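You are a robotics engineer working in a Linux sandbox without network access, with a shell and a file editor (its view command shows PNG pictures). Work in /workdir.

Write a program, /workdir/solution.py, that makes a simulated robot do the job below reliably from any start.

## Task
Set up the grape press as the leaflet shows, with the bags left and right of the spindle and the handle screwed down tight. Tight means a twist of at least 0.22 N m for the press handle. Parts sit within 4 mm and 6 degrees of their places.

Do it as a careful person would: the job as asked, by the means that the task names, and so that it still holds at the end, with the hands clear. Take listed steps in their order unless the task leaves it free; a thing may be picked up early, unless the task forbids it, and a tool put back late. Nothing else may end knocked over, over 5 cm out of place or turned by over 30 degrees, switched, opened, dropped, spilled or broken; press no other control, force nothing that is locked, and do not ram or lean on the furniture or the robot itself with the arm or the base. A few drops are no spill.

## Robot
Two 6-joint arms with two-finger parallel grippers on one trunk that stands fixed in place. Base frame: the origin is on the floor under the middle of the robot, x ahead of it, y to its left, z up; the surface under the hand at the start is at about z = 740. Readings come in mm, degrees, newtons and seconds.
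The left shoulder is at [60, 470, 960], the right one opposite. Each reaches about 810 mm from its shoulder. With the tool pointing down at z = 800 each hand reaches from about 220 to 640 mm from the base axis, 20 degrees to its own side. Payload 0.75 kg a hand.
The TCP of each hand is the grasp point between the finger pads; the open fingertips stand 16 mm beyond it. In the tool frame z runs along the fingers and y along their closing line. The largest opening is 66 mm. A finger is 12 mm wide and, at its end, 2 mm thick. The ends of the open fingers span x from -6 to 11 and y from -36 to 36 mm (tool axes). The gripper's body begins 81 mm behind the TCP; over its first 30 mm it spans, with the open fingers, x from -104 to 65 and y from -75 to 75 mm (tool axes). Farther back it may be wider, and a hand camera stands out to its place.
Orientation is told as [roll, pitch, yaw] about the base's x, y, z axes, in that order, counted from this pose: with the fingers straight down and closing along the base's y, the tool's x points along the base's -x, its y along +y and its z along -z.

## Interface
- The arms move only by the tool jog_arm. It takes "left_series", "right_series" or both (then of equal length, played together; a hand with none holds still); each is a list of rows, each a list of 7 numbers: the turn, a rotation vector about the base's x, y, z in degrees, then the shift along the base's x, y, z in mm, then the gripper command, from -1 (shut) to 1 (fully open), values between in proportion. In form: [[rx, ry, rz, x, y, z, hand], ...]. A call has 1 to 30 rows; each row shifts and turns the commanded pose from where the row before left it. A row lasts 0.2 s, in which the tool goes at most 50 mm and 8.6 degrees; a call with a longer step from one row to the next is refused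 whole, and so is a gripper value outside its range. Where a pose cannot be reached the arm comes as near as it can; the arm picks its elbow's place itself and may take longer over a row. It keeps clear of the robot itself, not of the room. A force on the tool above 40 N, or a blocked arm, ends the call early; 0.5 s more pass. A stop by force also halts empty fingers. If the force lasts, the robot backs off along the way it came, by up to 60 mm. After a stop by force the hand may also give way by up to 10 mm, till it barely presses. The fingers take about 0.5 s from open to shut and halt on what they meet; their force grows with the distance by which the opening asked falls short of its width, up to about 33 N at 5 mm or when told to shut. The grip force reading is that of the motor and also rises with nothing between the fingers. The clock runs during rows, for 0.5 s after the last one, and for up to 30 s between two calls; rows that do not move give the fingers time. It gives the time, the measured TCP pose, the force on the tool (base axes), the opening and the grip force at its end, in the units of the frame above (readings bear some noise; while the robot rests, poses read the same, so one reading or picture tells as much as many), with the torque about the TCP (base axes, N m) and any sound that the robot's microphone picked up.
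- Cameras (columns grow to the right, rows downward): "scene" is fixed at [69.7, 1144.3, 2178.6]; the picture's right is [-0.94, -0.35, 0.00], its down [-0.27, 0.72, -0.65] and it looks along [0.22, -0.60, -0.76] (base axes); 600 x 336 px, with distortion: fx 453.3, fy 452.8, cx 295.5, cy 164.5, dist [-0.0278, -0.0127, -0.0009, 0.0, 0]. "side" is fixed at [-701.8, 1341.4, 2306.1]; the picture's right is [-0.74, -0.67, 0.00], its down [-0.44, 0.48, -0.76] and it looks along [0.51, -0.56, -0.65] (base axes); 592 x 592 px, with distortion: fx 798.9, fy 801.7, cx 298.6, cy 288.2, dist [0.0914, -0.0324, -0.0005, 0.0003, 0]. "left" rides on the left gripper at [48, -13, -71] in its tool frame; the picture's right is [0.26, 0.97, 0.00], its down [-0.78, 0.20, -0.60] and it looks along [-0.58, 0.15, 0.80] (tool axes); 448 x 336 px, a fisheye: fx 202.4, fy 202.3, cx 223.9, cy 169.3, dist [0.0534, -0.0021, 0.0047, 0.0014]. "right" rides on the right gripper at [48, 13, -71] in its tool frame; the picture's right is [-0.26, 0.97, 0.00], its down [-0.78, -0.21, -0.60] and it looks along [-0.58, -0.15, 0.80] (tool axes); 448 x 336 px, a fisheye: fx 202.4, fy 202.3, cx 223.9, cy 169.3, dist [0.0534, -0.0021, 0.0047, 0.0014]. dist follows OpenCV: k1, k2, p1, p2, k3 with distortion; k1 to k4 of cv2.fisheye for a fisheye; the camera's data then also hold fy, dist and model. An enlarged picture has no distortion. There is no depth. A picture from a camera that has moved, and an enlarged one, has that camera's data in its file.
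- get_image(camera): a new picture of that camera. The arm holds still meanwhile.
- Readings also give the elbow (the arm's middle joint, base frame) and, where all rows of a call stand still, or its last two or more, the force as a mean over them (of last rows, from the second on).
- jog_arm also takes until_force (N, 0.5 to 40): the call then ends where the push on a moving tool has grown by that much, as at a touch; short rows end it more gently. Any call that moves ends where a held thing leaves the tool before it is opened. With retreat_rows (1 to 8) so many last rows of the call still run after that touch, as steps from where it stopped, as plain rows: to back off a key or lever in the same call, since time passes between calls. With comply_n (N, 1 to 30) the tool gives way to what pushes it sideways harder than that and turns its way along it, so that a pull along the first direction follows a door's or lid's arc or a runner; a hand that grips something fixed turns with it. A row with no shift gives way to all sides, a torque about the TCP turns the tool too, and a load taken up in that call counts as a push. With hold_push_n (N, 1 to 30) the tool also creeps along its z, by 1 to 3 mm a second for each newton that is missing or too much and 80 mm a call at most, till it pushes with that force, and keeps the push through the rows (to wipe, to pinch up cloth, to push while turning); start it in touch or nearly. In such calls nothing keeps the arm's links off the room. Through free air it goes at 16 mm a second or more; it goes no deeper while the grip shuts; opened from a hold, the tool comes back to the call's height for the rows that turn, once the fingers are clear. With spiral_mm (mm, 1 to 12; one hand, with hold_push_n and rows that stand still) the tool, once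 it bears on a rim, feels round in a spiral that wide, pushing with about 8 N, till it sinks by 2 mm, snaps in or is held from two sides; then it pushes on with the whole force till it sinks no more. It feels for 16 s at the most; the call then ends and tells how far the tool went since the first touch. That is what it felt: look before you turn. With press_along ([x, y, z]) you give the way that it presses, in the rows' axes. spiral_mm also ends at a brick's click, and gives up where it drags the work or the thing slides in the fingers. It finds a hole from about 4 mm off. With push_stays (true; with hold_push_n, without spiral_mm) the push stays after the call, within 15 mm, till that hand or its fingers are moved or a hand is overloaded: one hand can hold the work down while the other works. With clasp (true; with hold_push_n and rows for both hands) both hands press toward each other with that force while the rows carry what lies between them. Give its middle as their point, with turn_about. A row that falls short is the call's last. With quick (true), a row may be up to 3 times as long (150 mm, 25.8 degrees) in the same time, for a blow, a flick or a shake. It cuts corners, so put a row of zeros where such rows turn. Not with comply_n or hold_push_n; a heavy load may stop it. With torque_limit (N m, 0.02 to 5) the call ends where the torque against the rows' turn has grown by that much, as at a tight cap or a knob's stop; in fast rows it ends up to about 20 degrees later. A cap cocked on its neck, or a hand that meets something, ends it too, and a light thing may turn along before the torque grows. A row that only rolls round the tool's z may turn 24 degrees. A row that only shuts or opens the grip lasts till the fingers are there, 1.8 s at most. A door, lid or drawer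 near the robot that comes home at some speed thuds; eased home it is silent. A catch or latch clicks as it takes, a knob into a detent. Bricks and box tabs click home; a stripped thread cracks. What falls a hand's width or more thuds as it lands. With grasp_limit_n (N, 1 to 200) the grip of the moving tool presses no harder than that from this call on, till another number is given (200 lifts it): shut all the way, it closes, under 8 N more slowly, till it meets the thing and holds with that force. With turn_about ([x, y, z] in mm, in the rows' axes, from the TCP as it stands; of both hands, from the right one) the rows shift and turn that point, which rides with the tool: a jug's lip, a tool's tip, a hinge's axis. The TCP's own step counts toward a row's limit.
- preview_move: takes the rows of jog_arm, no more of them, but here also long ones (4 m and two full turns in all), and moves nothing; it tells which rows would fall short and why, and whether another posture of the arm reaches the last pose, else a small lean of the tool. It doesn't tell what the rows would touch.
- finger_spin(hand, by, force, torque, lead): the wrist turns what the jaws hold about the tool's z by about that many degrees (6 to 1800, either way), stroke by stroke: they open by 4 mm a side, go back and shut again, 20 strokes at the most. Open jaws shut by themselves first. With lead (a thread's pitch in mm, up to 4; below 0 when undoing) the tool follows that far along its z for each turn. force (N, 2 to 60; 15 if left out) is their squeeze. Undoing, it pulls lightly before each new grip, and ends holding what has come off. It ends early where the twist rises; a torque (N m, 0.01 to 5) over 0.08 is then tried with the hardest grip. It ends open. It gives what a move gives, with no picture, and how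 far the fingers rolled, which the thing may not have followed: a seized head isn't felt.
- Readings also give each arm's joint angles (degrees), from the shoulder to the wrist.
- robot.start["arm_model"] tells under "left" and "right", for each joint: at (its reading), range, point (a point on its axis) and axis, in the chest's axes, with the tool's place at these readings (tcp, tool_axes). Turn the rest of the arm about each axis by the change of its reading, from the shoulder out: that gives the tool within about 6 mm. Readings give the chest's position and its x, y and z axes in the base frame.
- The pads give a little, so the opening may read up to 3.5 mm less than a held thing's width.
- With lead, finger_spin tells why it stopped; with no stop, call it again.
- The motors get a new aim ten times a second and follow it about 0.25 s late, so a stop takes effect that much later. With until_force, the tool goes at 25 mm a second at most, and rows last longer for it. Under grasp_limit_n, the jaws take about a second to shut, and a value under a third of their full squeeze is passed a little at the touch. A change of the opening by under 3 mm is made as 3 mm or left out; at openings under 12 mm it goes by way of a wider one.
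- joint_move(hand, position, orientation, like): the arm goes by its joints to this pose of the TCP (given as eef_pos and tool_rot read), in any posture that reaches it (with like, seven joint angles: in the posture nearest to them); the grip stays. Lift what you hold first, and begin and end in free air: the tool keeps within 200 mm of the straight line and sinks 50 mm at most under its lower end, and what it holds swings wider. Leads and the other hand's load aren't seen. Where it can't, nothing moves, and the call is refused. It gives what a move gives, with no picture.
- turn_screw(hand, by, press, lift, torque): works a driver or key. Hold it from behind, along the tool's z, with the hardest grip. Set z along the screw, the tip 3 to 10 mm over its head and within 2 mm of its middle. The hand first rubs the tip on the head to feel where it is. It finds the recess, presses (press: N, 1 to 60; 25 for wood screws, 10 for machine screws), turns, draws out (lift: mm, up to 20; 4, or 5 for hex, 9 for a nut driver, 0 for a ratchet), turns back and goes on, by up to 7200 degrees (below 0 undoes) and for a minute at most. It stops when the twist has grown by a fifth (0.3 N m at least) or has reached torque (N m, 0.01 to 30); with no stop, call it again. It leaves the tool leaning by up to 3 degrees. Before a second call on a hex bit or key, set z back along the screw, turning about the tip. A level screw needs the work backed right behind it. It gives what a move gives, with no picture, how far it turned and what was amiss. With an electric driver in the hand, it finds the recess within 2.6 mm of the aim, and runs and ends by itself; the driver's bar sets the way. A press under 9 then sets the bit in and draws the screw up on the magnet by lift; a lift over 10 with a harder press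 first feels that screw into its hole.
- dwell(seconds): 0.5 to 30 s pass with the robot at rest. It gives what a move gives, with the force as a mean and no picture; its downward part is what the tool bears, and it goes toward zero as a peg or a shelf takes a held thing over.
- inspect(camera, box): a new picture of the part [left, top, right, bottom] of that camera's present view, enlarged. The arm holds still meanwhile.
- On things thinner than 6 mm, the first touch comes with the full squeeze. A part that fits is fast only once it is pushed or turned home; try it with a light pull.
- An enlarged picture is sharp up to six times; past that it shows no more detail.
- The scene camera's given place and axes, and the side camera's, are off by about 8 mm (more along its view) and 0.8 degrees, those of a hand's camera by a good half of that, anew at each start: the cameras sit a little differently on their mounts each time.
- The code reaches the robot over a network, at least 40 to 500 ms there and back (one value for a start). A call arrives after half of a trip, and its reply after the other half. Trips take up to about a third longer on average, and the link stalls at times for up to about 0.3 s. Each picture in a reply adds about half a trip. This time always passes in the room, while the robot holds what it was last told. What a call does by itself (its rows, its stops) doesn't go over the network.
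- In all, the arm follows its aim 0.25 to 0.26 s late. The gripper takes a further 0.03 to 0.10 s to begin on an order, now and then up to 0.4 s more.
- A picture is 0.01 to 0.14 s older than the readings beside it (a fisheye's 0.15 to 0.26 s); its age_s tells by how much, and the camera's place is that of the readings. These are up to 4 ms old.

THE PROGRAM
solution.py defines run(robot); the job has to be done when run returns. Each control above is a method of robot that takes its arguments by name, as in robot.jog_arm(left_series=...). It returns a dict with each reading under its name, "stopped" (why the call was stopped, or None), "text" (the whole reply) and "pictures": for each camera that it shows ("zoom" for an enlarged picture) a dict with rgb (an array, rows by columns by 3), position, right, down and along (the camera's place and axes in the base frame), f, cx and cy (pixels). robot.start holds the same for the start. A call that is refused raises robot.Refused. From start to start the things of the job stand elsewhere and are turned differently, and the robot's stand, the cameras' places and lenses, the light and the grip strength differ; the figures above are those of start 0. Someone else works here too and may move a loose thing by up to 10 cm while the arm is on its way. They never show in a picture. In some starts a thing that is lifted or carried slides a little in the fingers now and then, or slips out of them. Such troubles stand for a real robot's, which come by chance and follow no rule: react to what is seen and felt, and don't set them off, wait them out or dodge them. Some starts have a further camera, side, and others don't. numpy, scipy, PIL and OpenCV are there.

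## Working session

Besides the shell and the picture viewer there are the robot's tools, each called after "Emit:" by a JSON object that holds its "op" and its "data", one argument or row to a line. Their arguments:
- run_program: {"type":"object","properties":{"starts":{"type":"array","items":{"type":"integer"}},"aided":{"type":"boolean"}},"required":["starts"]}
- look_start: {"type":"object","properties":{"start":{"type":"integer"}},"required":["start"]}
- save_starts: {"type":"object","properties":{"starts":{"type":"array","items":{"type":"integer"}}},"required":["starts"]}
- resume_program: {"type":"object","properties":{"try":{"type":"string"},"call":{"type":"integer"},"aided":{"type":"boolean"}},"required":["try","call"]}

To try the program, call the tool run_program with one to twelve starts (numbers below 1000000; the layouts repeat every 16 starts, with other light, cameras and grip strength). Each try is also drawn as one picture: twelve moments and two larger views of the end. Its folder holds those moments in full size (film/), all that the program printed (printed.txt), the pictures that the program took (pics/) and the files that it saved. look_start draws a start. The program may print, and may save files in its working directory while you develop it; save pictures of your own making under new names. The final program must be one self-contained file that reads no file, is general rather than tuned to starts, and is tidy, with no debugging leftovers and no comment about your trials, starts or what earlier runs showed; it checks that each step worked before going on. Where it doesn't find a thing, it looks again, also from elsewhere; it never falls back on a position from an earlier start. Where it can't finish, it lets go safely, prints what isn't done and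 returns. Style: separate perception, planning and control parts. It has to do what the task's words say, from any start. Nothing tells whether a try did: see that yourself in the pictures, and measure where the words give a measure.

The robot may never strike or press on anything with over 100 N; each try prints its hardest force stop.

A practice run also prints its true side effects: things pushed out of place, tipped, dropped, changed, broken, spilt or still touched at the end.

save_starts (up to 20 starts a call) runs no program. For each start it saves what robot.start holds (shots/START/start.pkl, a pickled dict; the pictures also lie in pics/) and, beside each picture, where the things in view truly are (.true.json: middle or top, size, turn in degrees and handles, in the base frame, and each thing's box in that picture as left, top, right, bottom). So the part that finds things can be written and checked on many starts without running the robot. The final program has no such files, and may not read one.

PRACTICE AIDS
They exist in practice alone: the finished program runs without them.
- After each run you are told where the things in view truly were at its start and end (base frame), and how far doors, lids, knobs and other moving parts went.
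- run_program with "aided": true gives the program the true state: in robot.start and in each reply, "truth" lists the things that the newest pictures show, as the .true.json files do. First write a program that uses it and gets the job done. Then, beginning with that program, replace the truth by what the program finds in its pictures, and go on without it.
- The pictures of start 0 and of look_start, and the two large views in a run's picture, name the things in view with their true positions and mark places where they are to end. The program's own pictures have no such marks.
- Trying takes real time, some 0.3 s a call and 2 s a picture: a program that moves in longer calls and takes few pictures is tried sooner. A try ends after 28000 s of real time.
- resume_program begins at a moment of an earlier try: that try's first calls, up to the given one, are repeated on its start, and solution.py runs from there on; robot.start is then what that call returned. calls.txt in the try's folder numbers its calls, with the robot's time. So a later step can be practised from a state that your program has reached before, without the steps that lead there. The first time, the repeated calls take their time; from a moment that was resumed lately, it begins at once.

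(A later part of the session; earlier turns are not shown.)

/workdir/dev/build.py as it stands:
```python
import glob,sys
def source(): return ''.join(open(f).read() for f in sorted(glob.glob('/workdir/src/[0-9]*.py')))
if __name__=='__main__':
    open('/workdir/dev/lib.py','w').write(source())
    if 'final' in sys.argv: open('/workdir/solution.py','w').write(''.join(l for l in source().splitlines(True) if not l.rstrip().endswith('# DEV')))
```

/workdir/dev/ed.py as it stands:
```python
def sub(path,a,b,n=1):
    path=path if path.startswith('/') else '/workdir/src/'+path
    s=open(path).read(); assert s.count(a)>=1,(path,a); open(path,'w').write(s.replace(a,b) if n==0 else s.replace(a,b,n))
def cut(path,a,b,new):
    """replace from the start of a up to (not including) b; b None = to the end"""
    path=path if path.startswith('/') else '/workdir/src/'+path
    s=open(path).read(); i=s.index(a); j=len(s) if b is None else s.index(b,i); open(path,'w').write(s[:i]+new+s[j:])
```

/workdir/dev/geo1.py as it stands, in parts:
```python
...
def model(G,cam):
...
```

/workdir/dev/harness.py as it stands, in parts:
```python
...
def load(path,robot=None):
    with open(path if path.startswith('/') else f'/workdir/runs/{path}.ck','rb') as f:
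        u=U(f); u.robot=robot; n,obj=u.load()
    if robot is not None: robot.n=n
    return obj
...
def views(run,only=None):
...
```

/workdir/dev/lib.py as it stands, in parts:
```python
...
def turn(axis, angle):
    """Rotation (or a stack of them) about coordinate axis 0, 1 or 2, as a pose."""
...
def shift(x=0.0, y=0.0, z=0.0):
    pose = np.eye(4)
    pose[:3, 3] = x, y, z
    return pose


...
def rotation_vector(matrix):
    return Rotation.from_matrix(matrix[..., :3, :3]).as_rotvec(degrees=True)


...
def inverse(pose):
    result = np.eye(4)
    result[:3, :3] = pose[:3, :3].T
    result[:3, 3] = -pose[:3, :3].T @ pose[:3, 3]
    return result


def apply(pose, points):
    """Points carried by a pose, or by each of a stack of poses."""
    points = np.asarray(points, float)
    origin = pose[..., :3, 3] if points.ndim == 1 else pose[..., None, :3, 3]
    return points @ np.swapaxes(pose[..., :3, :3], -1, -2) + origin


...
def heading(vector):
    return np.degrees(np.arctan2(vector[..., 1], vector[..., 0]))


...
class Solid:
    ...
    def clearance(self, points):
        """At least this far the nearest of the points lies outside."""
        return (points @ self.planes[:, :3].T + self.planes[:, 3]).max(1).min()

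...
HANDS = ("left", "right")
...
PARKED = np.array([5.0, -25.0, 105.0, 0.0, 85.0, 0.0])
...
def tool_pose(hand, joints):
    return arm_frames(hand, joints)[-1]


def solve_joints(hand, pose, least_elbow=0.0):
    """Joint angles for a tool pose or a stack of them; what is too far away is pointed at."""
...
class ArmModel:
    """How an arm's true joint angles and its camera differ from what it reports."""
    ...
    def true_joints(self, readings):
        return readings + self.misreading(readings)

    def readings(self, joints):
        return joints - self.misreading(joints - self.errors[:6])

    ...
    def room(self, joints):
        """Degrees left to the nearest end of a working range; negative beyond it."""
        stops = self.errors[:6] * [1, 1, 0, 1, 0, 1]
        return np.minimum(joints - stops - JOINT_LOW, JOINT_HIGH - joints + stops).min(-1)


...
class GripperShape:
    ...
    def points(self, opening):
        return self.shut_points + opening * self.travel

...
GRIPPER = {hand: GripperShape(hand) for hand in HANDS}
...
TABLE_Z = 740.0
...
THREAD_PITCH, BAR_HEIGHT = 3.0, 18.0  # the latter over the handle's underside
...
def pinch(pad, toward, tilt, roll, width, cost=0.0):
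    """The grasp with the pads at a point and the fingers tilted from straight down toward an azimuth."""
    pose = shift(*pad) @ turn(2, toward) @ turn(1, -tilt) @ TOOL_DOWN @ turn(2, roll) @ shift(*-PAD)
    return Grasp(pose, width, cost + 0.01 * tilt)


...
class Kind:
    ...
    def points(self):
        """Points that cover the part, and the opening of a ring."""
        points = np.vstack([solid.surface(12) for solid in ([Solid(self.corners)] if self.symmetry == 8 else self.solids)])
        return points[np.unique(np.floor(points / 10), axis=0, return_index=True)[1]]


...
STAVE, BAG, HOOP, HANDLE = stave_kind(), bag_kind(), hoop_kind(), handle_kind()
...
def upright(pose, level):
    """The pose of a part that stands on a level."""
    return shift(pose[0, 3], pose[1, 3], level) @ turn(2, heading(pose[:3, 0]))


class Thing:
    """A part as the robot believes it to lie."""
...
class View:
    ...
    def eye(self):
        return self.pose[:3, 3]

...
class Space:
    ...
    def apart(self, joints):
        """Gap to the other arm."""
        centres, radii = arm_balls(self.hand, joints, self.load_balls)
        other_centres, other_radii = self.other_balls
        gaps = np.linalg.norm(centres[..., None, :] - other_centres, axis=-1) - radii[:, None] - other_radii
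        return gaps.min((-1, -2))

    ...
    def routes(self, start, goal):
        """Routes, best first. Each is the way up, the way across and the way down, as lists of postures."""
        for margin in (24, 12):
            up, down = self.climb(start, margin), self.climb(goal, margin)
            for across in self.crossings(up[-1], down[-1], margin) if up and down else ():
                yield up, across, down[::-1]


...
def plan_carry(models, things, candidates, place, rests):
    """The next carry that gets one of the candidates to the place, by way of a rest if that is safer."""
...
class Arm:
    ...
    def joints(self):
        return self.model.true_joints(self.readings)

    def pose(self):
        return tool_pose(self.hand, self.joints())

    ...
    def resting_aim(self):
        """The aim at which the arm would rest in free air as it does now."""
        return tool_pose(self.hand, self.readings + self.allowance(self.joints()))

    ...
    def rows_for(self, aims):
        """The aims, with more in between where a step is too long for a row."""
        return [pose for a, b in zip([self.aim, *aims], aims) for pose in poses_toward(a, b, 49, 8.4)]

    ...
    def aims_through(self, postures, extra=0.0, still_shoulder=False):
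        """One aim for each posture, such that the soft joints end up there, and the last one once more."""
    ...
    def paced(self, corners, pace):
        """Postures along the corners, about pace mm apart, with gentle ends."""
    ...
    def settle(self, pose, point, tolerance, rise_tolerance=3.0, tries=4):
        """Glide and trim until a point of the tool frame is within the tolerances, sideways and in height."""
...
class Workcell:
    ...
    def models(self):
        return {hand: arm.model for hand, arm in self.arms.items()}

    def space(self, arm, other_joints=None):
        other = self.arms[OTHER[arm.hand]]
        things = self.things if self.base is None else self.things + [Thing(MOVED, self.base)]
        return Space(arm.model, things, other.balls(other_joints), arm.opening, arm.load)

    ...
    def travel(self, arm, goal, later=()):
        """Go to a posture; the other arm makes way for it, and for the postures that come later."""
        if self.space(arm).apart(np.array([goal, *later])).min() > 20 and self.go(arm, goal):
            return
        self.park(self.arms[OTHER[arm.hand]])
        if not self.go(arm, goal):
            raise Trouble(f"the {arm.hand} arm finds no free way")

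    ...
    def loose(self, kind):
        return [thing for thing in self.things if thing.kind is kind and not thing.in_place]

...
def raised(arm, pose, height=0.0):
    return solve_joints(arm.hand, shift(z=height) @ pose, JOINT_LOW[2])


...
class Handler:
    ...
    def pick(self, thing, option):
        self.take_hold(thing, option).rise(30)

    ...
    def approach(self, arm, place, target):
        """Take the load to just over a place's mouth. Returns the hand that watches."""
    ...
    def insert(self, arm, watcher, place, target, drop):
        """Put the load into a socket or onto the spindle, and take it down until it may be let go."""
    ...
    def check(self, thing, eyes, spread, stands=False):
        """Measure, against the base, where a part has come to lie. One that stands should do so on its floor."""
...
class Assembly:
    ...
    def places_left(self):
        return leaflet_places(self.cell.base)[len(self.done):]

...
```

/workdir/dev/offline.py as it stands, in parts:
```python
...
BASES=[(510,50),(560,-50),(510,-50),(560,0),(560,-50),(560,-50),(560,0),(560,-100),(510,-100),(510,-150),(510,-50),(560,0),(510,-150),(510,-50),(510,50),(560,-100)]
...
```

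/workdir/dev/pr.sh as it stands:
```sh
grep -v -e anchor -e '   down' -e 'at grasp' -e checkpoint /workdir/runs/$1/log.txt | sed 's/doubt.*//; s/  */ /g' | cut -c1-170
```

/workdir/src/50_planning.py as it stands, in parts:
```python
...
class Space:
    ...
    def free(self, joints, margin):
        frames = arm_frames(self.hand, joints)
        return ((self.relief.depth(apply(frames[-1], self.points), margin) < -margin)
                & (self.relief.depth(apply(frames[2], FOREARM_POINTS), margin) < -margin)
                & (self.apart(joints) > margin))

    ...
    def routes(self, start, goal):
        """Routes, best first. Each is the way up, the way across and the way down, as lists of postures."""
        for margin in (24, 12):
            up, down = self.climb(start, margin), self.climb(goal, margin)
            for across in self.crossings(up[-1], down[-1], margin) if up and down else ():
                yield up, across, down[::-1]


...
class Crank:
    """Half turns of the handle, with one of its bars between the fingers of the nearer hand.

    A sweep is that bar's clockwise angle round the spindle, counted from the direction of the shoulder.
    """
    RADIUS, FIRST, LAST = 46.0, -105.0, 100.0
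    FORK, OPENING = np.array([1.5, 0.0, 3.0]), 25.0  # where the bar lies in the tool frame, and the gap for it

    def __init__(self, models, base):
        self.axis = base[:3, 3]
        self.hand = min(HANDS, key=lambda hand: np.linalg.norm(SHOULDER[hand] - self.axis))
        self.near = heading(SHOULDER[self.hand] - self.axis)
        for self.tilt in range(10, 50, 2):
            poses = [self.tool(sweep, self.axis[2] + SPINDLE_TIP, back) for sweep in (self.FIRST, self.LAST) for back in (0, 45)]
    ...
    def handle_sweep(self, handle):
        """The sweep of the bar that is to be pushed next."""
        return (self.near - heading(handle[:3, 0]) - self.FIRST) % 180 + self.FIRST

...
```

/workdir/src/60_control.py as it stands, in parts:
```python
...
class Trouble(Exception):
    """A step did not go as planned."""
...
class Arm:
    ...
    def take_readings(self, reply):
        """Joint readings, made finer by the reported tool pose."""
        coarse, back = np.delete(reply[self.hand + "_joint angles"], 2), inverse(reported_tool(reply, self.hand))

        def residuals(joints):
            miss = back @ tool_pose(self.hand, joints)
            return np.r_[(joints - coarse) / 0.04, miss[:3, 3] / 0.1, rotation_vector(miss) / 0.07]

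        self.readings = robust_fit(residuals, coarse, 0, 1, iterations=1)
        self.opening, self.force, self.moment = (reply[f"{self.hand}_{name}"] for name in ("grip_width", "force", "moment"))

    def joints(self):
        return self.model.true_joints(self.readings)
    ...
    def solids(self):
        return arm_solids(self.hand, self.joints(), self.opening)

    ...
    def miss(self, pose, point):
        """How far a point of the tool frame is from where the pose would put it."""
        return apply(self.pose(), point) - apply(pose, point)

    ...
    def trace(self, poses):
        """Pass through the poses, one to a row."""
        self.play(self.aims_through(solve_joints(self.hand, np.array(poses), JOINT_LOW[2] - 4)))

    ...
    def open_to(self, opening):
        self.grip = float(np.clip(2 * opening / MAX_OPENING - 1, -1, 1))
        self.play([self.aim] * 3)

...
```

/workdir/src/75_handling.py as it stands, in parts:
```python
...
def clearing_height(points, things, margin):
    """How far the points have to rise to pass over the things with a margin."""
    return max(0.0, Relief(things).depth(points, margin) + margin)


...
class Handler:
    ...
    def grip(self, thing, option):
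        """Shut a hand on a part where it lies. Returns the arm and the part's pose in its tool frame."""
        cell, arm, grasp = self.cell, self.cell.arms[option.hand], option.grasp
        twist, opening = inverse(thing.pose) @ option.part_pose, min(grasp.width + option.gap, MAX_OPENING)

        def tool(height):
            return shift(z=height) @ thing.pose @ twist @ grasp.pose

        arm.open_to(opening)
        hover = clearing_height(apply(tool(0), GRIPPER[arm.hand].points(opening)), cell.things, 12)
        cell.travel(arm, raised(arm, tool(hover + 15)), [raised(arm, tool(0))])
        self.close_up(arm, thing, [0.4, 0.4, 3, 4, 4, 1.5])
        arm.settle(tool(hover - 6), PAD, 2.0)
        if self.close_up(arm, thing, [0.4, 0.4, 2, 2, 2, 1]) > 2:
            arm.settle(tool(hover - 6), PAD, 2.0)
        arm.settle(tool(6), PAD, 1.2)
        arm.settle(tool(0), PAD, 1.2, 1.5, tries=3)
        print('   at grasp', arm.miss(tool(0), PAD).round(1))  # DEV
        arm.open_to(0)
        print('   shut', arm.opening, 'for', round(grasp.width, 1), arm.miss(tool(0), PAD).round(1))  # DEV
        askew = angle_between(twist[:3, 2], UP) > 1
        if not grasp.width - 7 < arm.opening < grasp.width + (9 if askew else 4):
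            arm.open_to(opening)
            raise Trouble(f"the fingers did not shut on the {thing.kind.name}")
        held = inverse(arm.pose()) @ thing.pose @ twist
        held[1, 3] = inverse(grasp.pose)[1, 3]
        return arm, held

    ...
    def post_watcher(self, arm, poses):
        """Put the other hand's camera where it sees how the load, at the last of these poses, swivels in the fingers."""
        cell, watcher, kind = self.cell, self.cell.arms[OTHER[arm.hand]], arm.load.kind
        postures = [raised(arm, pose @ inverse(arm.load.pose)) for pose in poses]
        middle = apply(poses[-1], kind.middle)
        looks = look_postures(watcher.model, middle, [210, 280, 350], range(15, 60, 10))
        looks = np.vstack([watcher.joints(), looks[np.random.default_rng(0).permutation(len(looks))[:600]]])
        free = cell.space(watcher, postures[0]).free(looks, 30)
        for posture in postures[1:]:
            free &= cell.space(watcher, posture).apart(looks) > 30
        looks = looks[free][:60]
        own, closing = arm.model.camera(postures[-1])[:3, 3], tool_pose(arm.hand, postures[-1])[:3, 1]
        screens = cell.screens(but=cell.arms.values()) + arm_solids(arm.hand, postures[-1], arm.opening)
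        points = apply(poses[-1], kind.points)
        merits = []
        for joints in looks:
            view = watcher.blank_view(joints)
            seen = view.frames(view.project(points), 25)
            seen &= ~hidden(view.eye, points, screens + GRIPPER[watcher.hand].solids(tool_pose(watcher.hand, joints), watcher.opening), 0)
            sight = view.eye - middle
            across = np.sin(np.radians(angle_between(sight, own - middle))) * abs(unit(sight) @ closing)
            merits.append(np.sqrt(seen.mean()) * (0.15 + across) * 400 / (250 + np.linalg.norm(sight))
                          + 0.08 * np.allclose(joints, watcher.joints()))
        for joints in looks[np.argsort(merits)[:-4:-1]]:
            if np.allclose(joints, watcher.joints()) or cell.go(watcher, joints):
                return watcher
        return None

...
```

```bash
cd /workdir; cat > /tmp/rec.py <<'E'
import sys; sys.path.insert(0,'/workdir/dev')
from lib import *; import harness as H, pickle
run='037_start87'
a=H.load(run+'/done2'); c=a.cell
G=pickle.load(open(f'runs/{run}/glides.pk','rb'))
g={x['n']:x for x in G}
L,R=c.arms['left'],c.arms['right']
L.readings=g[390]['readings']; R.readings=g[411]['readings']
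V=H.views(run,set(range(412,432)))
for d in V: print(d['n'],d['hand'],d['readings'].round())
print('L',L.joints().round(),L.pose()[:3,3].round(),'R',R.joints().round(),R.pose()[:3,3].round())
R.load=Thing(STAVE,inverse(pinch((0,-3,98),90,30,0,10).pose)); R.opening=9; L.opening=51
goal=[d for d in V if d['hand']=='left'][0]['readings']
sp=c.space(L)
print('apart start',sp.apart(L.joints()),'goal',sp.apart(goal))
for up,across,down in itertools.islice(sp.routes(L.joints(),L.model.true_joints(goal)),2):
    print(len(up),len(across),len(down))
    P=L.paced(up,18) if len(up)>1 else []
    for leg in zip(across,across[1:]): P+=L.paced(leg,40)
    for i,p in enumerate(P): print(i,p.round(),tool_pose('left',p)[:3,3].round(),sp.apart(p).round())
E
python3 /tmp/rec.py; sed -n 412,434p runs/037_start87/calls.txt
```

```text
428 right [ 28.  42.  38.   8.  74. -15.]
429 right [ 28.  42.  38.   8.  74. -15.]
431 left [ 24.  51.  56.  79.  56. -52.]
L [49. 48. 51. -3. 41.  5.] [517. -44. 920.] R [42. 37. 69.  2. 45. -4.] [512. -53. 913.]
apart start -96.88057911947536 goal 54.57439720143174
26 3 1
0 [49. 48. 50. -3. 42.  5.] [517. -44. 926.] -95.0
1 [49. 47. 49. -3. 43.  5.] [517. -44. 934.] -89.0
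2 [49. 47. 48. -3. 45.  5.] [517. -44. 942.] -81.0
3 [49. 47. 47. -3. 46.  4.] [517. -44. 952.] -72.0
4 [49. 47. 45. -3. 48.  4.] [517. -44. 963.] -61.0
5 [49. 47. 43. -3. 50.  4.] [517. -44. 974.] -50.0
6 [49. 47. 40. -3. 52.  4.] [517. -44. 985.] -49.0
7 [49. 47. 38. -3. 55.  4.] [517. -45. 995.] -47.0
8 [49. 47. 35. -3. 57.  4.] [ 517.  -45. 1004.] -47.0
9 [49. 48. 33. -3. 59.  4.] [ 517.  -45. 1012.] -53.0
10 [49. 49. 30. -2. 61.  4.] [ 517.  -44. 1019.] -58.0
11 [49. 49. 28. -2. 63.  3.] [ 516.  -42. 1032.] -62.0
12 [49. 47. 28. -2. 65.  3.] [ 511.  -37. 1048.] -57.0
13 [49. 45. 28. -2. 66.  3.] [ 507.  -32. 1063.] -45.0
14 [49. 44. 28. -2. 68.  3.] [ 502.  -27. 1078.] -31.0
15 [49. 42. 28. -2. 69.  3.] [ 497.  -21. 1091.] -18.0
16 [49. 41. 28. -2. 71.  3.] [ 493.  -17. 1103.] -5.0
17 [49. 40. 28. -2. 72.  3.] [ 489.  -12. 1113.] 7.0
18 [49. 39. 28. -2. 73.  3.] [ 486.   -8. 1122.] 16.0
19 [49. 38. 28. -2. 73.  3.] [ 483.   -5. 1129.] 22.0
20 [49. 38. 28. -2. 74.  3.] [ 481.   -2. 1134.] 26.0
21 [48. 38. 28. -3. 73.  2.] [ 494.    6. 1133.] 27.0
22 [46. 38. 29. -3. 72.  1.] [ 513.   20. 1131.] 24.0
23 [43. 38. 30. -3. 70. -1.] [ 537.   39. 1129.] 29.0
24 [40. 38. 31. -4. 67. -2.] [ 564.   62. 1126.] 44.0
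25 [37. 38. 32. -5. 65. -4.] [ 590.   88. 1124.] 68.0
26 [34. 38. 33. -5. 63. -6.] [ 614.  114. 1121.] 91.0
27 [32. 38. 34. -6. 61. -7.] [ 633.  138. 1119.] 109.0
28 [30. 38. 35. -6. 59. -9.] [ 648.  158. 1117.] 125.0
29 [28. 38. 35. -6. 58. -9.] [ 657.  171. 1116.] 136.0
30 [ 28.  38.  36.  -4.  58. -10.] [ 655.  166. 1108.] 130.0
31 [ 28.  39.  37.  -2.  58. -12.] [ 652.  159. 1097.] 123.0
32 [ 28.  39.  37.   1.  58. -13.] [ 649.  152. 1085.] 115.0
33 [ 28.  40.  38.   5.  58. -16.] [ 645.  143. 1071.] 105.0
34 [ 28.  41.  39.  10.  58. -18.] [ 639.  133. 1056.] 96.0
35 [ 28.  41.  41.  15.  58. -20.] [ 633.  123. 1040.] 87.0
36 [ 27.  42.  42.  20.  57. -23.] [ 626.  112. 1025.] 78.0
37 [ 27.  43.  43.  25.  57. -26.] [ 619.  102. 1011.] 70.0
38 [ 27.  44.  45.  31.  57. -29.] [612.  92. 997.] 64.0
39 [ 27.  45.  46.  36.  57. -32.] [605.  83. 985.] 59.0
40 [ 27.  46.  48.  42.  56. -35.] [599.  75. 975.] 55.0
41 [ 26.  47.  49.  47.  56. -38.] [593.  68. 966.] 53.0
42 [ 26.  48.  50.  53.  56. -40.] [589.  61. 958.] 52.0
43 [ 26.  49.  52.  58.  56. -43.] [586.  57. 952.] 52.0
44 [ 26.  49.  53.  62.  56. -45.] [583.  53. 947.] 51.0
45 [ 26.  50.  54.  66.  56. -47.] [582.  50. 942.] 47.0
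46 [ 26.  51.  55.  69.  55. -49.] [581.  48. 939.] 45.0
47 [ 26.  51.  55.  72.  55. -50.] [581.  46. 936.] 44.0
48 [ 26.  51.  56.  74.  55. -51.] [581.  45. 934.] 43.0
26 3 1
0 [49. 48. 50. -3. 42.  5.] [517. -44. 926.] -95.0
1 [49. 47. 49. -3. 43.  5.] [517. -44. 934.] -89.0
2 [49. 47. 48. -3. 45.  5.] [517. -44. 942.] -81.0
3 [49. 47. 47. -3. 46.  4.] [517. -44. 952.] -72.0
4 [49. 47. 45. -3. 48.  4.] [517. -44. 963.] -61.0
5 [49. 47. 43. -3. 50.  4.] [517. -44. 974.] -50.0
6 [49. 47. 40. -3. 52.  4.] [517. -44. 985.] -49.0
7 [49. 47. 38. -3. 55.  4.] [517. -45. 995.] -47.0
8 [49. 47. 35. -3. 57.  4.] [ 517.  -45. 1004.] -47.0
9 [49. 48. 33. -3. 59.  4.] [ 517.  -45. 1012.] -53.0
10 [49. 49. 30. -2. 61.  4.] [ 517.  -44. 1019.] -58.0
11 [49. 49. 28. -2. 63.  3.] [ 516.  -42. 1032.] -62.0
12 [49. 47. 28. -2. 65.  3.] [ 511.  -37. 1048.] -57.0
13 [49. 45. 28. -2. 66.  3.] [ 507.  -32. 1063.] -45.0
14 [49. 44. 28. -2. 68.  3.] [ 502.  -27. 1078.] -31.0
15 [49. 42. 28. -2. 69.  3.] [ 497.  -21. 1091.] -18.0
16 [49. 41. 28. -2. 71.  3.] [ 493.  -17. 1103.] -5.0
17 [49. 40. 28. -2. 72.  3.] [ 489.  -12. 1113.] 7.0
18 [49. 39. 28. -2. 73.  3.] [ 486.   -8. 1122.] 16.0
19 [49. 38. 28. -2. 73.  3.] [ 483.   -5. 1129.] 22.0
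20 [49. 38. 28. -2. 74.  3.] [ 481.   -2. 1134.] 26.0
21 [48. 37. 28. -0. 72.  3.] [ 484.   -6. 1138.] 26.0
22 [47. 37. 28.  3. 69.  3.] [ 490.  -11. 1144.] 27.0
23 [46. 37. 29.  7. 65.  3.] [ 497.  -16. 1152.] 31.0
24 [45. 37. 29. 11. 61.  3.] [ 506.  -21. 1164.] 38.0
25 [43. 37. 30. 16. 56.  3.] [ 517.  -23. 1179.] 52.0
26 [42. 37. 30. 21. 50.  3.] [ 529.  -23. 1196.] 66.0
27 [40. 37. 31. 27. 45.  3.] [ 544.  -19. 1214.] 83.0
28 [38. 37. 31. 32. 39.  3.] [ 559.  -11. 1232.] 103.0
29 [37. 37. 32. 37. 34.  3.] [ 574.   -0. 1250.] 121.0
30 [35. 37. 32. 41. 30.  3.] [ 588.   13. 1265.] 132.0
31 [34. 37. 33. 45. 26.  3.] [ 601.   25. 1277.] 143.0
32 [33. 37. 33. 48. 23.  3.] [ 611.   37. 1285.] 152.0
33 [33. 37. 33. 50. 21.  3.] [ 618.   46. 1291.] 159.0
34 [32. 37. 34. 51. 22.  1.] [ 621.   43. 1274.] 147.0
35 [32. 38. 35. 52. 24. -2.] [ 625.   39. 1250.] 131.0
36 [32. 39. 37. 54. 27. -6.] [ 629.   35. 1220.] 112.0
37 [ 31.  40.  39.  56.  30. -11.] [ 631.   32. 1185.] 94.0
38 [ 30.  42.  41.  58.  33. -16.] [ 631.   30. 1147.] 78.0
39 [ 30.  43.  43.  61.  36. -21.] [ 629.   29. 1108.] 54.0
40 [ 29.  45.  46.  63.  40. -27.] [ 624.   29. 1070.] 36.0
41 [ 28.  46.  48.  66.  43. -32.] [ 617.   31. 1035.] 26.0
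42 [ 27.  48.  50.  68.  47. -38.] [ 609.   34. 1004.] 26.0
43 [ 27.  49.  52.  70.  49. -42.] [600.  37. 979.] 33.0
44 [ 26.  50.  54.  71.  52. -46.] [592.  40. 959.] 42.0
45 [ 26.  51.  55.  73.  54. -49.] [586.  43. 944.] 46.0
46 [ 26.  51.  56.  74.  55. -51.] [581.  45. 934.] 43.0
412 615.7 s preview_move
413 622.4 s jog_arm
414 625.8 s jog_arm
415 627.5 s dwell
416 629.4 s jog_arm
417 631.0 s dwell
418 633.0 s jog_arm
419 635.6 s jog_arm
420 636.5 s joint_move
421 636.9 s preview_move
422 643.0 s jog_arm
423 645.4 s jog_arm
424 646.3 s joint_move
425 646.6 s preview_move
426 651.5 s jog_arm
427 652.7 s dwell
428 652.9 s inspect
429 653.1 s inspect
430 654.6 s dwell
431 654.8 s inspect
432 655.0 s inspect
433 656.8 s jog_arm
434 657.8 s jog_arm
```

```bash
cd /workdir; sed -n 390,402p runs/037_start87/calls.txt; cat > /tmp/rec.py <<'E'
import sys; sys.path.insert(0,'/workdir/dev')
from lib import *; import harness as H, pickle
run='037_start87'
a=H.load(run+'/done2'); c=a.cell
G=pickle.load(open(f'runs/{run}/glides.pk','rb'))
g={x['n']:x for x in G}
L,R=c.arms['left'],c.arms['right']
L.readings=L.model.readings(PARKED); R.readings=g[411]['readings']
V=H.views(run,set(range(412,432)))
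R.load=Thing(STAVE,inverse(pinch((0,-3,98),90,30,0,10).pose)); R.opening=9; L.opening=51
goal=[d for d in V if d['hand']=='left'][0]['readings']
sp=c.space(L)
print('R',R.joints().round(),R.pose()[:3,3].round())
print('apart start',sp.apart(L.joints()),'goal',sp.apart(goal))
for up,across,down in itertools.islice(sp.routes(L.joints(),L.model.true_joints(goal)),1):
    print(len(up),len(across),len(down))
    P=L.paced(up,18) if len(up)>1 else []
    for leg in zip(across,across[1:]): P+=L.paced(leg,40)
    for i,p in enumerate(P): print(i,p.round(),tool_pose('left',p)[:3,3].round(),sp.apart(p).round())
E
python3 /tmp/rec.py; python3 -c "
import cv2;i=cv2.imread('/workdir/runs/037_start87/film/05_497s.png');print(i.shape)"; ls runs/036_start87/; cat runs/036_start87/printed.txt | head -20
```

```text
390 586.0 s jog_arm
391 587.2 s dwell
392 587.4 s inspect
393 587.7 s inspect
394 589.1 s dwell
395 589.2 s inspect
396 589.5 s inspect
397 592.4 s jog_arm
398 592.7 s preview_move
399 597.6 s jog_arm
400 597.9 s preview_move
401 603.6 s jog_arm
402 604.8 s dwell
R [42. 37. 69.  2. 45. -4.] [512. -53. 913.]
apart start 413.79687067007126 goal 54.57439720143174
1 2 1
0 [  6. -23. 104.   2.  84.  -1.] [ 344.  436. 1115.] 404.0
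1 [  6. -20. 102.   5.  83.  -3.] [ 358.  421. 1113.] 391.0
2 [  7. -17. 100.   8.  82.  -5.] [ 374.  403. 1111.] 373.0
3 [  8. -13.  97.  12.  80.  -8.] [ 393.  381. 1107.] 351.0
4 [ 10.  -8.  94.  16.  78. -11.] [ 414.  356. 1102.] 322.0
5 [ 11.  -3.  91.  21.  77. -15.] [ 435.  328. 1095.] 291.0
6 [ 12.   2.  88.  26.  74. -18.] [ 457.  297. 1087.] 258.0
7 [ 14.   8.  84.  31.  72. -22.] [ 478.  266. 1077.] 225.0
8 [ 15.  13.  80.  37.  70. -26.] [ 497.  233. 1065.] 191.0
9 [ 17.  19.  77.  42.  68. -30.] [ 515.  202. 1052.] 159.0
10 [ 18.  24.  73.  48.  66. -33.] [ 531.  172. 1036.] 130.0
11 [ 20.  30.  70.  53.  64. -37.] [ 544.  144. 1020.] 104.0
12 [ 21.  35.  67.  58.  62. -40.] [ 555.  119. 1003.] 84.0
13 [ 22.  39.  64.  62.  60. -43.] [564.  98. 986.] 69.0
14 [ 23.  43.  61.  66.  58. -46.] [571.  80. 970.] 60.0
15 [ 24.  47.  59.  69.  57. -48.] [576.  65. 955.] 56.0
16 [ 25.  49.  57.  72.  56. -50.] [579.  54. 943.] 50.0
17 [ 26.  51.  56.  74.  55. -51.] [581.  45. 934.] 43.0
(400, 640, 3)
calls.txt
film
film.png
pics
printed.txt
solution.py
The bag sits 1.1 mm and 0.2 degrees from its place.
The bag sits 2.2 mm and 0.7 degrees from its place.
The stave sits 0.4 mm and 0.2 degrees from its place.
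Trouble: the left arm stopped in row 15 (left hand): the force on the tool passed its limit at 40 N (the readings are from after the stop) (hand on the other arm); the commanded pose is now the measured one.
The stave sits 0.5 mm and 0.3 degrees from its place.
The stave sits 0.7 mm and 0.2 degrees from its place.
The stave sits 0.5 mm and 0.1 degrees from its place.
The stave sits 0.4 mm and 0.4 degrees from its place.
The stave sits 0.3 mm and 0.1 degrees from its place.
The stave sits 0.7 mm and 0.3 degrees from its place.
The stave sits 1.6 mm and 0.3 degrees from its place.
The hoop sits 2.8 mm and 0.1 degrees from its place.
The board sits 0.4 mm and 0.1 degrees from its place.
The spacer sits 1.2 mm and 0.2 degrees from its place.
The spacer sits 1.3 mm and 0.1 degrees from its place.
The washer sits 1.1 mm and 0.0 degrees from its place.
The handle sits 0.3 mm and 0.5 degrees from its place.
Trouble: the right hand is held up by something.
The handle is tight: it took a twist of 0.46 N m.
The press is set up.
```

```bash
cd /workdir; cat > /tmp/rec.py <<'E'
import sys; sys.path.insert(0,'/workdir/dev')
from lib import *; import harness as H, pickle
run='037_start87'
a=H.load(run+'/done2'); c=a.cell
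G=pickle.load(open(f'runs/{run}/glides.pk','rb'))
g={x['n']:x for x in G}
u=H.U(open(f'runs/{run}/fits.pk','rb')); u.robot=None; F=u.load()
f=[x for x in F if x['n']==407][0]; f0=[x for x in F if 345<x['n']<360][0]
L,R=c.arms['left'],c.arms['right']
old=min(c.loose(STAVE),key=lambda t:np.linalg.norm(t.pose[:3,3]-f0['fit'][:3,3])); old.pose=f['fit']
place=a.places_left()[0]
carry=plan_carry(c.models,c.things,c.loose(STAVE),place,a.rests); print(carry.pick.hand,carry.cost,carry.thing is old)
c.things.remove(old)
L.readings=L.model.readings(PARKED); R.readings=g[411]['readings']
R.load=Thing(STAVE,inverse(carry.pick.grasp.pose)); R.opening=9; L.opening=51
class Stop(Exception): pass
def follow(route):
    up,across,down=route; sp=c.space(L)
    print(len(up),len(across),len(down))
    P=L.paced(up,18) if len(up)>1 else []
    for leg in zip(across,across[1:]): P+=L.paced(leg,40)
    P+=L.paced(down,18) if len(down)>1 else []
    aims=L.aims_through(P); L.aim=L.resting_aim(); print('rows',len(L.rows_for(aims)))
    for i,p in enumerate(P): print(i,p.round(),tool_pose('left',p)[:3,3].round(),sp.apart(p).round(),solve_joints('left',aims[i]).round())
    raise Stop
L.follow=follow; L.synchronised=True
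try: a.handler.approach(R,place,carry.drop_off.part_pose)
except Stop: pass
E
python3 /tmp/rec.py
```

```text
right 0.6634017426104066 True
1 2 28
rows 55
0 [  6. -23. 103.   1.  84.   2.] [ 346.  436. 1121.] 405.0 [  5. -23. 102.   6.  85.   1.]
1 [  7. -21. 100.   3.  83.   5.] [ 363.  423. 1126.] 392.0 [  6. -21.  99.   8.  84.   4.]
2 [  8. -18.  97.   5.  81.   8.] [ 383.  405. 1133.] 375.0 [  7. -18.  96.  10.  82.   8.]
3 [ 10. -14.  93.   8.  79.  12.] [ 405.  384. 1141.] 354.0 [  9. -14.  92.  13.  80.  11.]
4 [ 12. -10.  88.  11.  77.  16.] [ 430.  358. 1148.] 328.0 [ 10. -10.  87.  16.  78.  16.]
5 [13. -5. 83. 14. 74. 21.] [ 455.  328. 1156.] 299.0 [12. -6. 82. 19. 75. 21.]
6 [16. -0. 78. 17. 72. 27.] [ 479.  295. 1163.] 270.0 [14. -1. 77. 22. 73. 26.]
7 [18.  5. 72. 21. 69. 32.] [ 502.  259. 1169.] 241.0 [17.  4. 71. 26. 70. 31.]
8 [20. 10. 67. 25. 66. 38.] [ 522.  222. 1174.] 213.0 [19.  9. 66. 30. 67. 37.]
9 [22. 15. 61. 28. 63. 43.] [ 539.  184. 1178.] 187.0 [21. 14. 60. 33. 64. 43.]
10 [24. 20. 55. 32. 61. 49.] [ 552.  147. 1180.] 161.0 [23. 19. 54. 37. 62. 48.]
11 [26. 25. 50. 35. 58. 54.] [ 561.  112. 1181.] 130.0 [25. 24. 49. 40. 59. 53.]
12 [28. 29. 45. 38. 56. 59.] [ 567.   80. 1180.] 103.0 [27. 29. 44. 43. 57. 58.]
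13 [30. 33. 40. 41. 53. 63.] [ 570.   51. 1179.] 81.0 [29. 33. 39. 46. 54. 63.]
14 [32. 37. 36. 44. 51. 67.] [ 571.   27. 1177.] 62.0 [31. 36. 35. 49. 52. 67.]
15 [33. 40. 33. 46. 50. 70.] [ 571.    7. 1175.] 48.0 [32. 39. 32. 51. 51. 70.]
16 [34. 43. 30. 48. 48. 73.] [ 569.   -9. 1172.] 38.0 [33. 42. 29. 53. 49. 73.]
17 [35. 45. 28. 49. 47. 75.] [ 568.  -20. 1171.] 31.0 [34. 44. 27. 54. 48. 75.]
18 [35. 45. 29. 50. 47. 74.] [ 569.  -21. 1166.] 27.0 [34. 44. 29. 55. 48. 74.]
19 [35. 45. 30. 50. 46. 73.] [ 570.  -22. 1161.] 23.0 [34. 44. 29. 55. 47. 73.]
20 [35. 44. 31. 51. 46. 72.] [ 570.  -22. 1159.] 21.0 [34. 43. 31. 56. 47. 72.]
21 [35. 44. 32. 52. 45. 71.] [ 570.  -22. 1156.] 18.0 [34. 41. 32. 57. 46. 71.]
22 [35. 43. 34. 52. 45. 70.] [ 570.  -22. 1152.] 15.0 [34. 41. 33. 58. 46. 70.]
23 [35. 43. 35. 54. 44. 69.] [ 570.  -22. 1148.] 12.0 [34. 41. 35. 59. 45. 68.]
24 [35. 43. 37. 55. 43. 67.] [ 570.  -22. 1143.] 8.0 [34. 40. 37. 60. 44. 67.]
25 [35. 42. 39. 56. 42. 66.] [ 570.  -22. 1137.] 3.0 [34. 40. 39. 61. 43. 65.]
26 [35. 42. 41. 57. 41. 64.] [ 570.  -22. 1130.] -3.0 [34. 39. 41. 63. 42. 63.]
27 [35. 42. 43. 59. 40. 61.] [ 570.  -22. 1123.] -8.0 [34. 39. 43. 64. 41. 61.]
28 [35. 41. 45. 61. 40. 59.] [ 570.  -22. 1115.] -14.0 [34. 39. 44. 66. 41. 58.]
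29 [35. 41. 47. 63. 39. 57.] [ 570.  -22. 1107.] -20.0 [34. 39. 46. 68. 40. 56.]
30 [35. 41. 48. 65. 38. 54.] [ 570.  -22. 1099.] -25.0 [34. 39. 48. 70. 39. 54.]
31 [35. 41. 50. 66. 37. 52.] [ 570.  -22. 1090.] -29.0 [34. 39. 50. 72. 38. 51.]
32 [35. 41. 52. 68. 37. 49.] [ 570.  -22. 1081.] -33.0 [34. 39. 51. 74. 38. 49.]
33 [35. 41. 53. 71. 36. 47.] [ 570.  -22. 1072.] -35.0 [34. 39. 53. 76. 37. 46.]
34 [35. 42. 54. 73. 36. 44.] [ 570.  -22. 1062.] -36.0 [34. 41. 54. 78. 37. 43.]
35 [35. 42. 56. 75. 35. 42.] [ 570.  -22. 1053.] -35.0 [34. 41. 55. 80. 36. 41.]
36 [35. 42. 57. 77. 35. 39.] [ 570.  -22. 1043.] -32.0 [34. 41. 57. 82. 36. 38.]
37 [35. 43. 58. 79. 34. 36.] [ 570.  -22. 1034.] -28.0 [34. 42. 58. 84. 36. 36.]
38 [35. 43. 59. 81. 34. 34.] [ 570.  -22. 1024.] -23.0 [34. 42. 59. 86. 35. 33.]
39 [35. 44. 60. 83. 34. 31.] [ 570.  -22. 1014.] -17.0 [34. 43. 60. 88. 35. 31.]
40 [35. 44. 61. 85. 34. 29.] [ 570.  -22. 1005.] -13.0 [34. 43. 60. 91. 35. 28.]
41 [35. 45. 61. 87. 34. 26.] [570. -22. 995.] -9.0 [34. 44. 61. 93. 35. 26.]
42 [35. 46. 62. 89. 34. 24.] [570. -22. 986.] -5.0 [34. 45. 62. 94. 35. 23.]
43 [35. 46. 62. 91. 34. 22.] [570. -22. 976.] -1.0 [34. 45. 62. 96. 35. 21.]
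44 [35. 47. 63. 93. 34. 20.] [570. -22. 967.] -4.0 [34. 46. 63. 98. 35. 19.]
45 [35. 48. 63. 95. 34. 18.] [570. -22. 958.] -7.0 [ 34.  47.  63. 100.  35.  17.]
46 [35. 49. 64. 96. 34. 16.] [570. -22. 949.] -10.0 [ 34.  48.  63. 101.  35.  15.]
47 [35. 49. 64. 98. 34. 14.] [570. -22. 941.] -16.0 [ 34.  48.  64. 103.  35.  13.]
48 [35. 50. 64. 99. 34. 12.] [570. -22. 933.] -22.0 [ 34.  49.  64. 104.  36.  12.]
49 [ 35.  51.  64. 100.  34.  11.] [570. -22. 926.] -27.0 [ 34.  50.  64. 105.  36.  10.]
50 [ 35.  51.  64. 101.  35.   9.] [570. -22. 919.] -32.0 [ 34.  51.  64. 106.  36.   9.]
51 [ 35.  52.  64. 102.  35.   8.] [570. -22. 912.] -36.0 [ 34.  51.  64. 107.  36.   8.]
52 [ 35.  53.  64. 103.  35.   7.] [570. -22. 907.] -39.0 [ 34.  52.  64. 108.  36.   7.]
53 [ 35.  53.  64. 104.  35.   6.] [570. -22. 902.] -41.0 [ 34.  52.  64. 109.  36.   6.]
```

```bash
cd /workdir; cat > /tmp/e.py <<'E'
import sys; sys.path.insert(0,'/workdir/dev')
from ed import *
sub('50_planning.py','''        for margin in (24, 12):
            up, down''','''        for margin in (24, 12) if self.apart(goal) > 10 else ():
            up, down''')
sub('75_handling.py','''        free = cell.space(watcher, postures[0]).free(looks, 30)
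        for posture in postures[1:]:''','''        free = cell.space(watcher, postures[0]).free(looks, 30)
        for posture in [arm.joints(), *postures[1:]]:''')
sub('75_handling.py','''        arm.settle(tool(6), PAD, 1.2)
''','''        over = clearing_height(apply(tool(0), GRIPPER[arm.hand].points(opening)), [thing], 10) - 5
        if hover - over > 12:
            for level in np.linspace(hover - 6, over, int((hover - over) / 30) + 2)[1:]:
                arm.settle(tool(level), PAD, 1.5)
        arm.settle(tool(6), PAD, 1.2)
''')
E
python3 /tmp/e.py; grep -n "handle z\|^twist\|checkpoint done15" runs/037_start84/log.txt runs/037_start87/log.txt runs/037_start85/log.txt runs/037_start89/log.txt | cut -c1-100 | awk -F: '{print $1": "$3}' | sed 's#runs/##; s#/log.txt##'
```

```text
037_start84: checkpoint done15 call 1260 time 1556.9
037_start84:    handle z 946.6 sweep -91 yaw -49
037_start84:    handle z 944.9 sweep -93 yaw 132
037_start84:    handle z 943.3 sweep -93 yaw -47
037_start84:    handle z 941.9 sweep -93 yaw 132
037_start84:    handle z 940.3 sweep -93 yaw -48
037_start84:    handle z 938.8 sweep -93 yaw 133
037_start84:    handle z 937.6 sweep -98 yaw -42
037_start84: twist left 55 30 call 1325
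037_start84: twist right 50 50 call 1348
037_start84: twist right 45 70 call 1380
037_start84: twist right 50 30 call 1406
037_start84: twist left 55 30 call 1430
037_start84: twist left 60 30 call 1452
037_start84: twist right 45 70 call 1476
037_start84: twist right 45 30 call 1506
037_start84: twist left 60 30 call 1531
037_start84: twist right 50 30 call 1555
037_start84: twist left 55 50 call 1586
037_start87: checkpoint done15 call 1241 time 1752.8
037_start87:    handle z 947.4 sweep -92 yaw -51
037_start87:    handle z 945.8 sweep -92 yaw 128
037_start87:    handle z 944.2 sweep -92 yaw -51
037_start87:    handle z 942.8 sweep -93 yaw 130
037_start87:    handle z 941.1 sweep -92 yaw -51
037_start87:    handle z 939.7 sweep -94 yaw 130
037_start87:    handle z 938.2 sweep -93 yaw -50
037_start87:    handle z 937.8 sweep 13 yaw -157
037_start87:    handle z 937.3 sweep 60 yaw 156
037_start87: twist left 60 30 call 1320
037_start87: twist left 60 12 call 1342
037_start87: twist right 45 70 call 1360
037_start87: twist right 40 50 call 1386
037_start87: twist right 50 30 call 1408
037_start87: twist left 60 12 call 1434
037_start87: twist right 50 12 call 1457
037_start87: twist left 60 12 call 1480
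037_start87: twist left 60 12 call 1495
037_start87: twist left 60 12 call 1510
037_start85: checkpoint done15 call 1398 time 2257.6
037_start85:    handle z 946.7 sweep -94 yaw -47
037_start85:    handle z 945.0 sweep -94 yaw 134
037_start85:    handle z 943.3 sweep -93 yaw -47
037_start85:    handle z 941.8 sweep -92 yaw 132
037_start85:    handle z 940.2 sweep -92 yaw -49
037_start85:    handle z 938.7 sweep -93 yaw 132
037_start85:    handle z 938.7 sweep 66 yaw -26
037_start85:    handle z 937.3 sweep -93 yaw -48
037_start85: twist left 55 30 call 1477
037_start85: twist right 45 70 call 1500
037_start85: twist right 45 50 call 1530
037_start85: twist left 55 50 call 1552
037_start85: twist left 55 12 call 1578
037_start85: twist right 45 70 call 1595
037_start85: twist right 45 50 call 1622
037_start85: twist left 50 30 call 1648
037_start85: twist left 55 50 call 1674
037_start85: twist left 55 50 call 1697
037_start85: twist left 55 50 call 1720
037_start89: checkpoint done15 call 1217 time 1720.2
037_start89:    handle z 947.2 sweep -90 yaw -55
037_start89:    handle z 945.1 sweep -90 yaw 126
037_start89:    handle z 943.4 sweep -91 yaw -54
037_start89:    handle z 941.7 sweep -90 yaw 126
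037_start89:    handle z 940.2 sweep -91 yaw -54
037_start89:    handle z 938.8 sweep -91 yaw 126
037_start89:    handle z 937.4 sweep -97 yaw -47
037_start89: twist right 25 70 call 1280
037_start89: twist right 15 70 call 1305
037_start89: twist right 20 70 call 1329
037_start89: twist right 20 70 call 1354
037_start89: twist right 20 70 call 1379
037_start89: twist right 20 70 call 1406
037_start89: twist right 20 70 call 1426
037_start89: twist right 20 50 call 1448
037_start89: twist right 20 70 call 1474
037_start89: twist right 20 70 call 1494
037_start89: twist right 20 70 call 1515
037_start89: twist right 20 70 call 1533
```

```bash
cd /workdir; cp -r src /tmp/src_ctx9; cat > src/77_winding.py <<'E'


class Winder:
    """Screws the handle down: half turns with a bar between the open fingers, then small steps with the bar pinched.

    A handle that resists pries the pinching fingers apart, which shows a twist that the noisy torque reading may not.
    """
    STRIDE, BACK = 7.0, 46.0  # degrees per row, and how far the fingers draw back between strokes
    PLAY = 11.0  # degrees by which the bar trails the open fingers
    PINCH_FROM = 80.0  # degrees before the seat
    PRIED, TIGHT = 1.5, 0.45  # millimetres of opening; N m as read, with up to 0.15 N m of the wrist's friction

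    def __init__(self, handler, handle, seat):
        self.handler, self.cell, self.handle, self.seat = handler, handler.cell, handle, seat
        self.crank = Crank(self.cell.models, self.cell.base)
        self.arm = self.cell.arms[self.crank.hand]

    def screwed(self, angle):
        """The handle's pose after so many more degrees."""
        return shift(z=-THREAD_PITCH * angle / 360) @ self.handle.pose @ turn(2, -angle)

    def angle_left(self):
        """Degrees to go until the handle meets the washer."""
        return 360 * (self.handle.pose[2, 3] - self.seat) / THREAD_PITCH

    def fork(self, sweep, back=0.0):
        level = self.screwed(sweep - self.crank.handle_sweep(self.handle.pose))[2, 3]
        return shift(z=0.25 * back) @ self.crank.tool(sweep, level, 0.85 * back)

    def sweeps(self, start, end):
        return np.linspace(start, end, int(abs(end - start) / self.STRIDE) + 2)[1:]

    def look(self, doubt=8.0):
        """Measure how far the handle has turned; it stays on the spindle."""
        self.handler.check(self.handle, [self.arm], [0.7, 0.7, doubt, 1, 1, 1.2])
        self.handle.pose = shift(*self.crank.axis[:2] - self.handle.pose[:2, 3]) @ upright(self.handle.pose, self.handle.pose[2, 3])
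        print('   handle z %.1f sweep %.0f yaw %.0f' % (self.handle.pose[2, 3], self.crank.handle_sweep(self.handle.pose), heading(self.handle.pose[:, 0])), 'call', self.arm.robot.n)  # DEV

    def straddle(self):
        """Put the open fingers round the bar that is to be pushed next. Returns its sweep."""
        start = self.crank.handle_sweep(self.handle.pose)
        self.arm.settle(self.fork(start, 25), Crank.FORK, 2.0, tries=2)
        self.arm.settle(self.fork(start), Crank.FORK, 1.5, 2.0, tries=2)
        return start

    def draw_back(self, start, end):
        """Leave a bar that has been taken from one sweep to another, go over the next one and look."""
        expected = self.screwed(end - start)
        self.arm.trace([self.fork(end, back) for back in (0, 0, 10, 22, 34, self.BACK)]
                       + [self.fork(sweep, self.BACK) for sweep in self.sweeps(end, self.crank.handle_sweep(expected))])
        self.handle.pose = expected
        self.look()

    def push(self, most):
        """Up to half a turn with the open fingers."""
        start = self.straddle()
        self.arm.trace([self.fork(sweep) for sweep in self.sweeps(start, min(Crank.LAST, start + most + self.PLAY))])
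        self.draw_back(start, self.crank.sweep(self.arm.pose()) - self.PLAY)

    def pinch(self):
        """Up to half a turn with the bar pinched. Returns the twist that it took, if the handle got tight."""
        arm, start = self.arm, self.straddle()
        arm.open_to(0)
        width, sweep, twist = arm.opening, start, None
        print('   pinch', width, arm.finger_force)  # DEV
        if not 4 < width < 13:
            raise Trouble("the fingers did not shut on the handle's bar")
        while sweep < Crank.LAST + 10 * (arm.opening > width + 0.4) and twist is None:
            sweep += 5 if arm.opening < width + 0.4 and arm.moment[2] < 0.25 else 3
            arm.trace([self.fork(sweep)])
            print('    sweep %.0f got %.1f' % (sweep, self.crank.sweep(arm.pose())), 'open', arm.opening, arm.finger_force, arm.moment, arm.force, arm.miss(self.fork(sweep), Crank.FORK).round(1), rotation_vector(arm.pose() @ inverse(self.fork(sweep))).round(1))  # DEV
            if arm.opening > width + self.PRIED or arm.moment[2] > 0.9:
                twist = arm.moment[2]
        end = self.crank.sweep(arm.pose())
        arm.trace([self.fork(end - (twist is not None) * 4)])
        arm.open_to(Crank.OPENING)
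        self.draw_back(start, end - (twist is not None) * 4)
        return twist

    def tighten(self):
        """Returns the twist with which the handle ends."""
        arm, crank = self.arm, self.crank
        arm.open_to(crank.OPENING)
        later = [raised(arm, self.fork(sweep)) for sweep in self.sweeps(crank.FIRST, crank.LAST)]
        self.cell.travel(arm, raised(arm, self.fork(crank.handle_sweep(self.handle.pose), self.BACK + 10)), later)
        self.look(20)
        for _ in range(16):
            if self.angle_left() > self.PINCH_FROM:
                self.push(self.angle_left() - self.PINCH_FROM / 2)
            elif twist := self.pinch():
                return twist
        raise Trouble("the handle does not get tight")
E
cat > /tmp/e.py <<'E'
import sys; sys.path.insert(0,'/workdir/dev')
from ed import *
sub('50_planning.py','RADIUS, FIRST, LAST = 46.0,','RADIUS, FIRST, LAST = 35.0,')
sub('60_control.py','''        self.opening, self.force, self.moment = (reply[f"{self.hand}_{name}"] for name in ("grip_width", "force", "moment"))
''','''        self.opening, self.force, self.moment = (reply[f"{self.hand}_{name}"] for name in ("grip_width", "force", "moment"))
        self.finger_force = reply[self.hand + "_finger_force"]  # DEV
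''')
E
python3 /tmp/e.py; python3 dev/build.py; cat > /tmp/t.py <<'E'
import sys; sys.path.insert(0,'/workdir/dev')
from offline import *
class A: pass
for b in sorted(set(BASES)):
    base=shift(*b,TABLE_Z); models={h:ArmModel(h,np.eye(4)) for h in HANDS}
    c=Crank(models,base); 
    cl=[];room=[]
    for s in range(-105,116,10):
        t=c.tool(s,936); h=shift(*b,936)@turn(2,c.near-s)
        room.append(models[c.hand].room(solve_joints(c.hand,t)))
        cl.append([min(sol.clearance(apply(inverse(h)@t,GRIPPER[c.hand].points(o))) for sol in (HANDLE.solids[0],*HANDLE.solids[3:])) for o in (9,25)])
    print(b,c.hand,c.tilt,'room',np.min(room).round(),'clear',np.min(cl,0).round(1),np.array(cl)[:,0].round())
E
python3 /tmp/t.py
```

```text
(510, -150) right 10 room 25.0 clear [6.7 9.5] [7. 7. 7. 7. 7. 7. 7. 7. 7. 8. 8. 8. 8. 7. 7. 7. 7. 7. 7. 7. 7. 7. 7.]
(510, -100) right 16 room 21.0 clear [6.5 9.2] [7. 7. 7. 7. 7. 7. 7. 8. 8. 8. 8. 8. 8. 8. 8. 7. 7. 7. 7. 7. 7. 7. 6.]
(510, -50) right 24 room 19.0 clear [5.6 7.5] [6. 7. 7. 7. 7. 8. 8. 8. 7. 7. 6. 6. 7. 7. 8. 8. 8. 7. 7. 7. 7. 6. 6.]
(510, 50) left 24 room 19.0 clear [5.6 7.5] [6. 7. 7. 7. 7. 8. 8. 8. 7. 7. 6. 6. 7. 7. 8. 8. 8. 7. 7. 7. 7. 6. 6.]
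(560, -100) right 24 room 15.0 clear [5.6 7.5] [6. 7. 7. 7. 7. 8. 8. 8. 7. 7. 6. 6. 7. 7. 8. 8. 8. 7. 7. 7. 7. 6. 6.]
(560, -50) right 34 room 18.0 clear [3.2 6.3] [6. 6. 7. 7. 8. 8. 6. 5. 4. 4. 3. 3. 4. 4. 5. 6. 8. 8. 7. 7. 6. 6. 4.]
(560, 0) left 42 room 14.0 clear [1.2 5.7] [4. 6. 7. 8. 9. 7. 5. 4. 2. 2. 1. 1. 2. 2. 4. 5. 7. 9. 8. 7. 6. 4. 2.]
```

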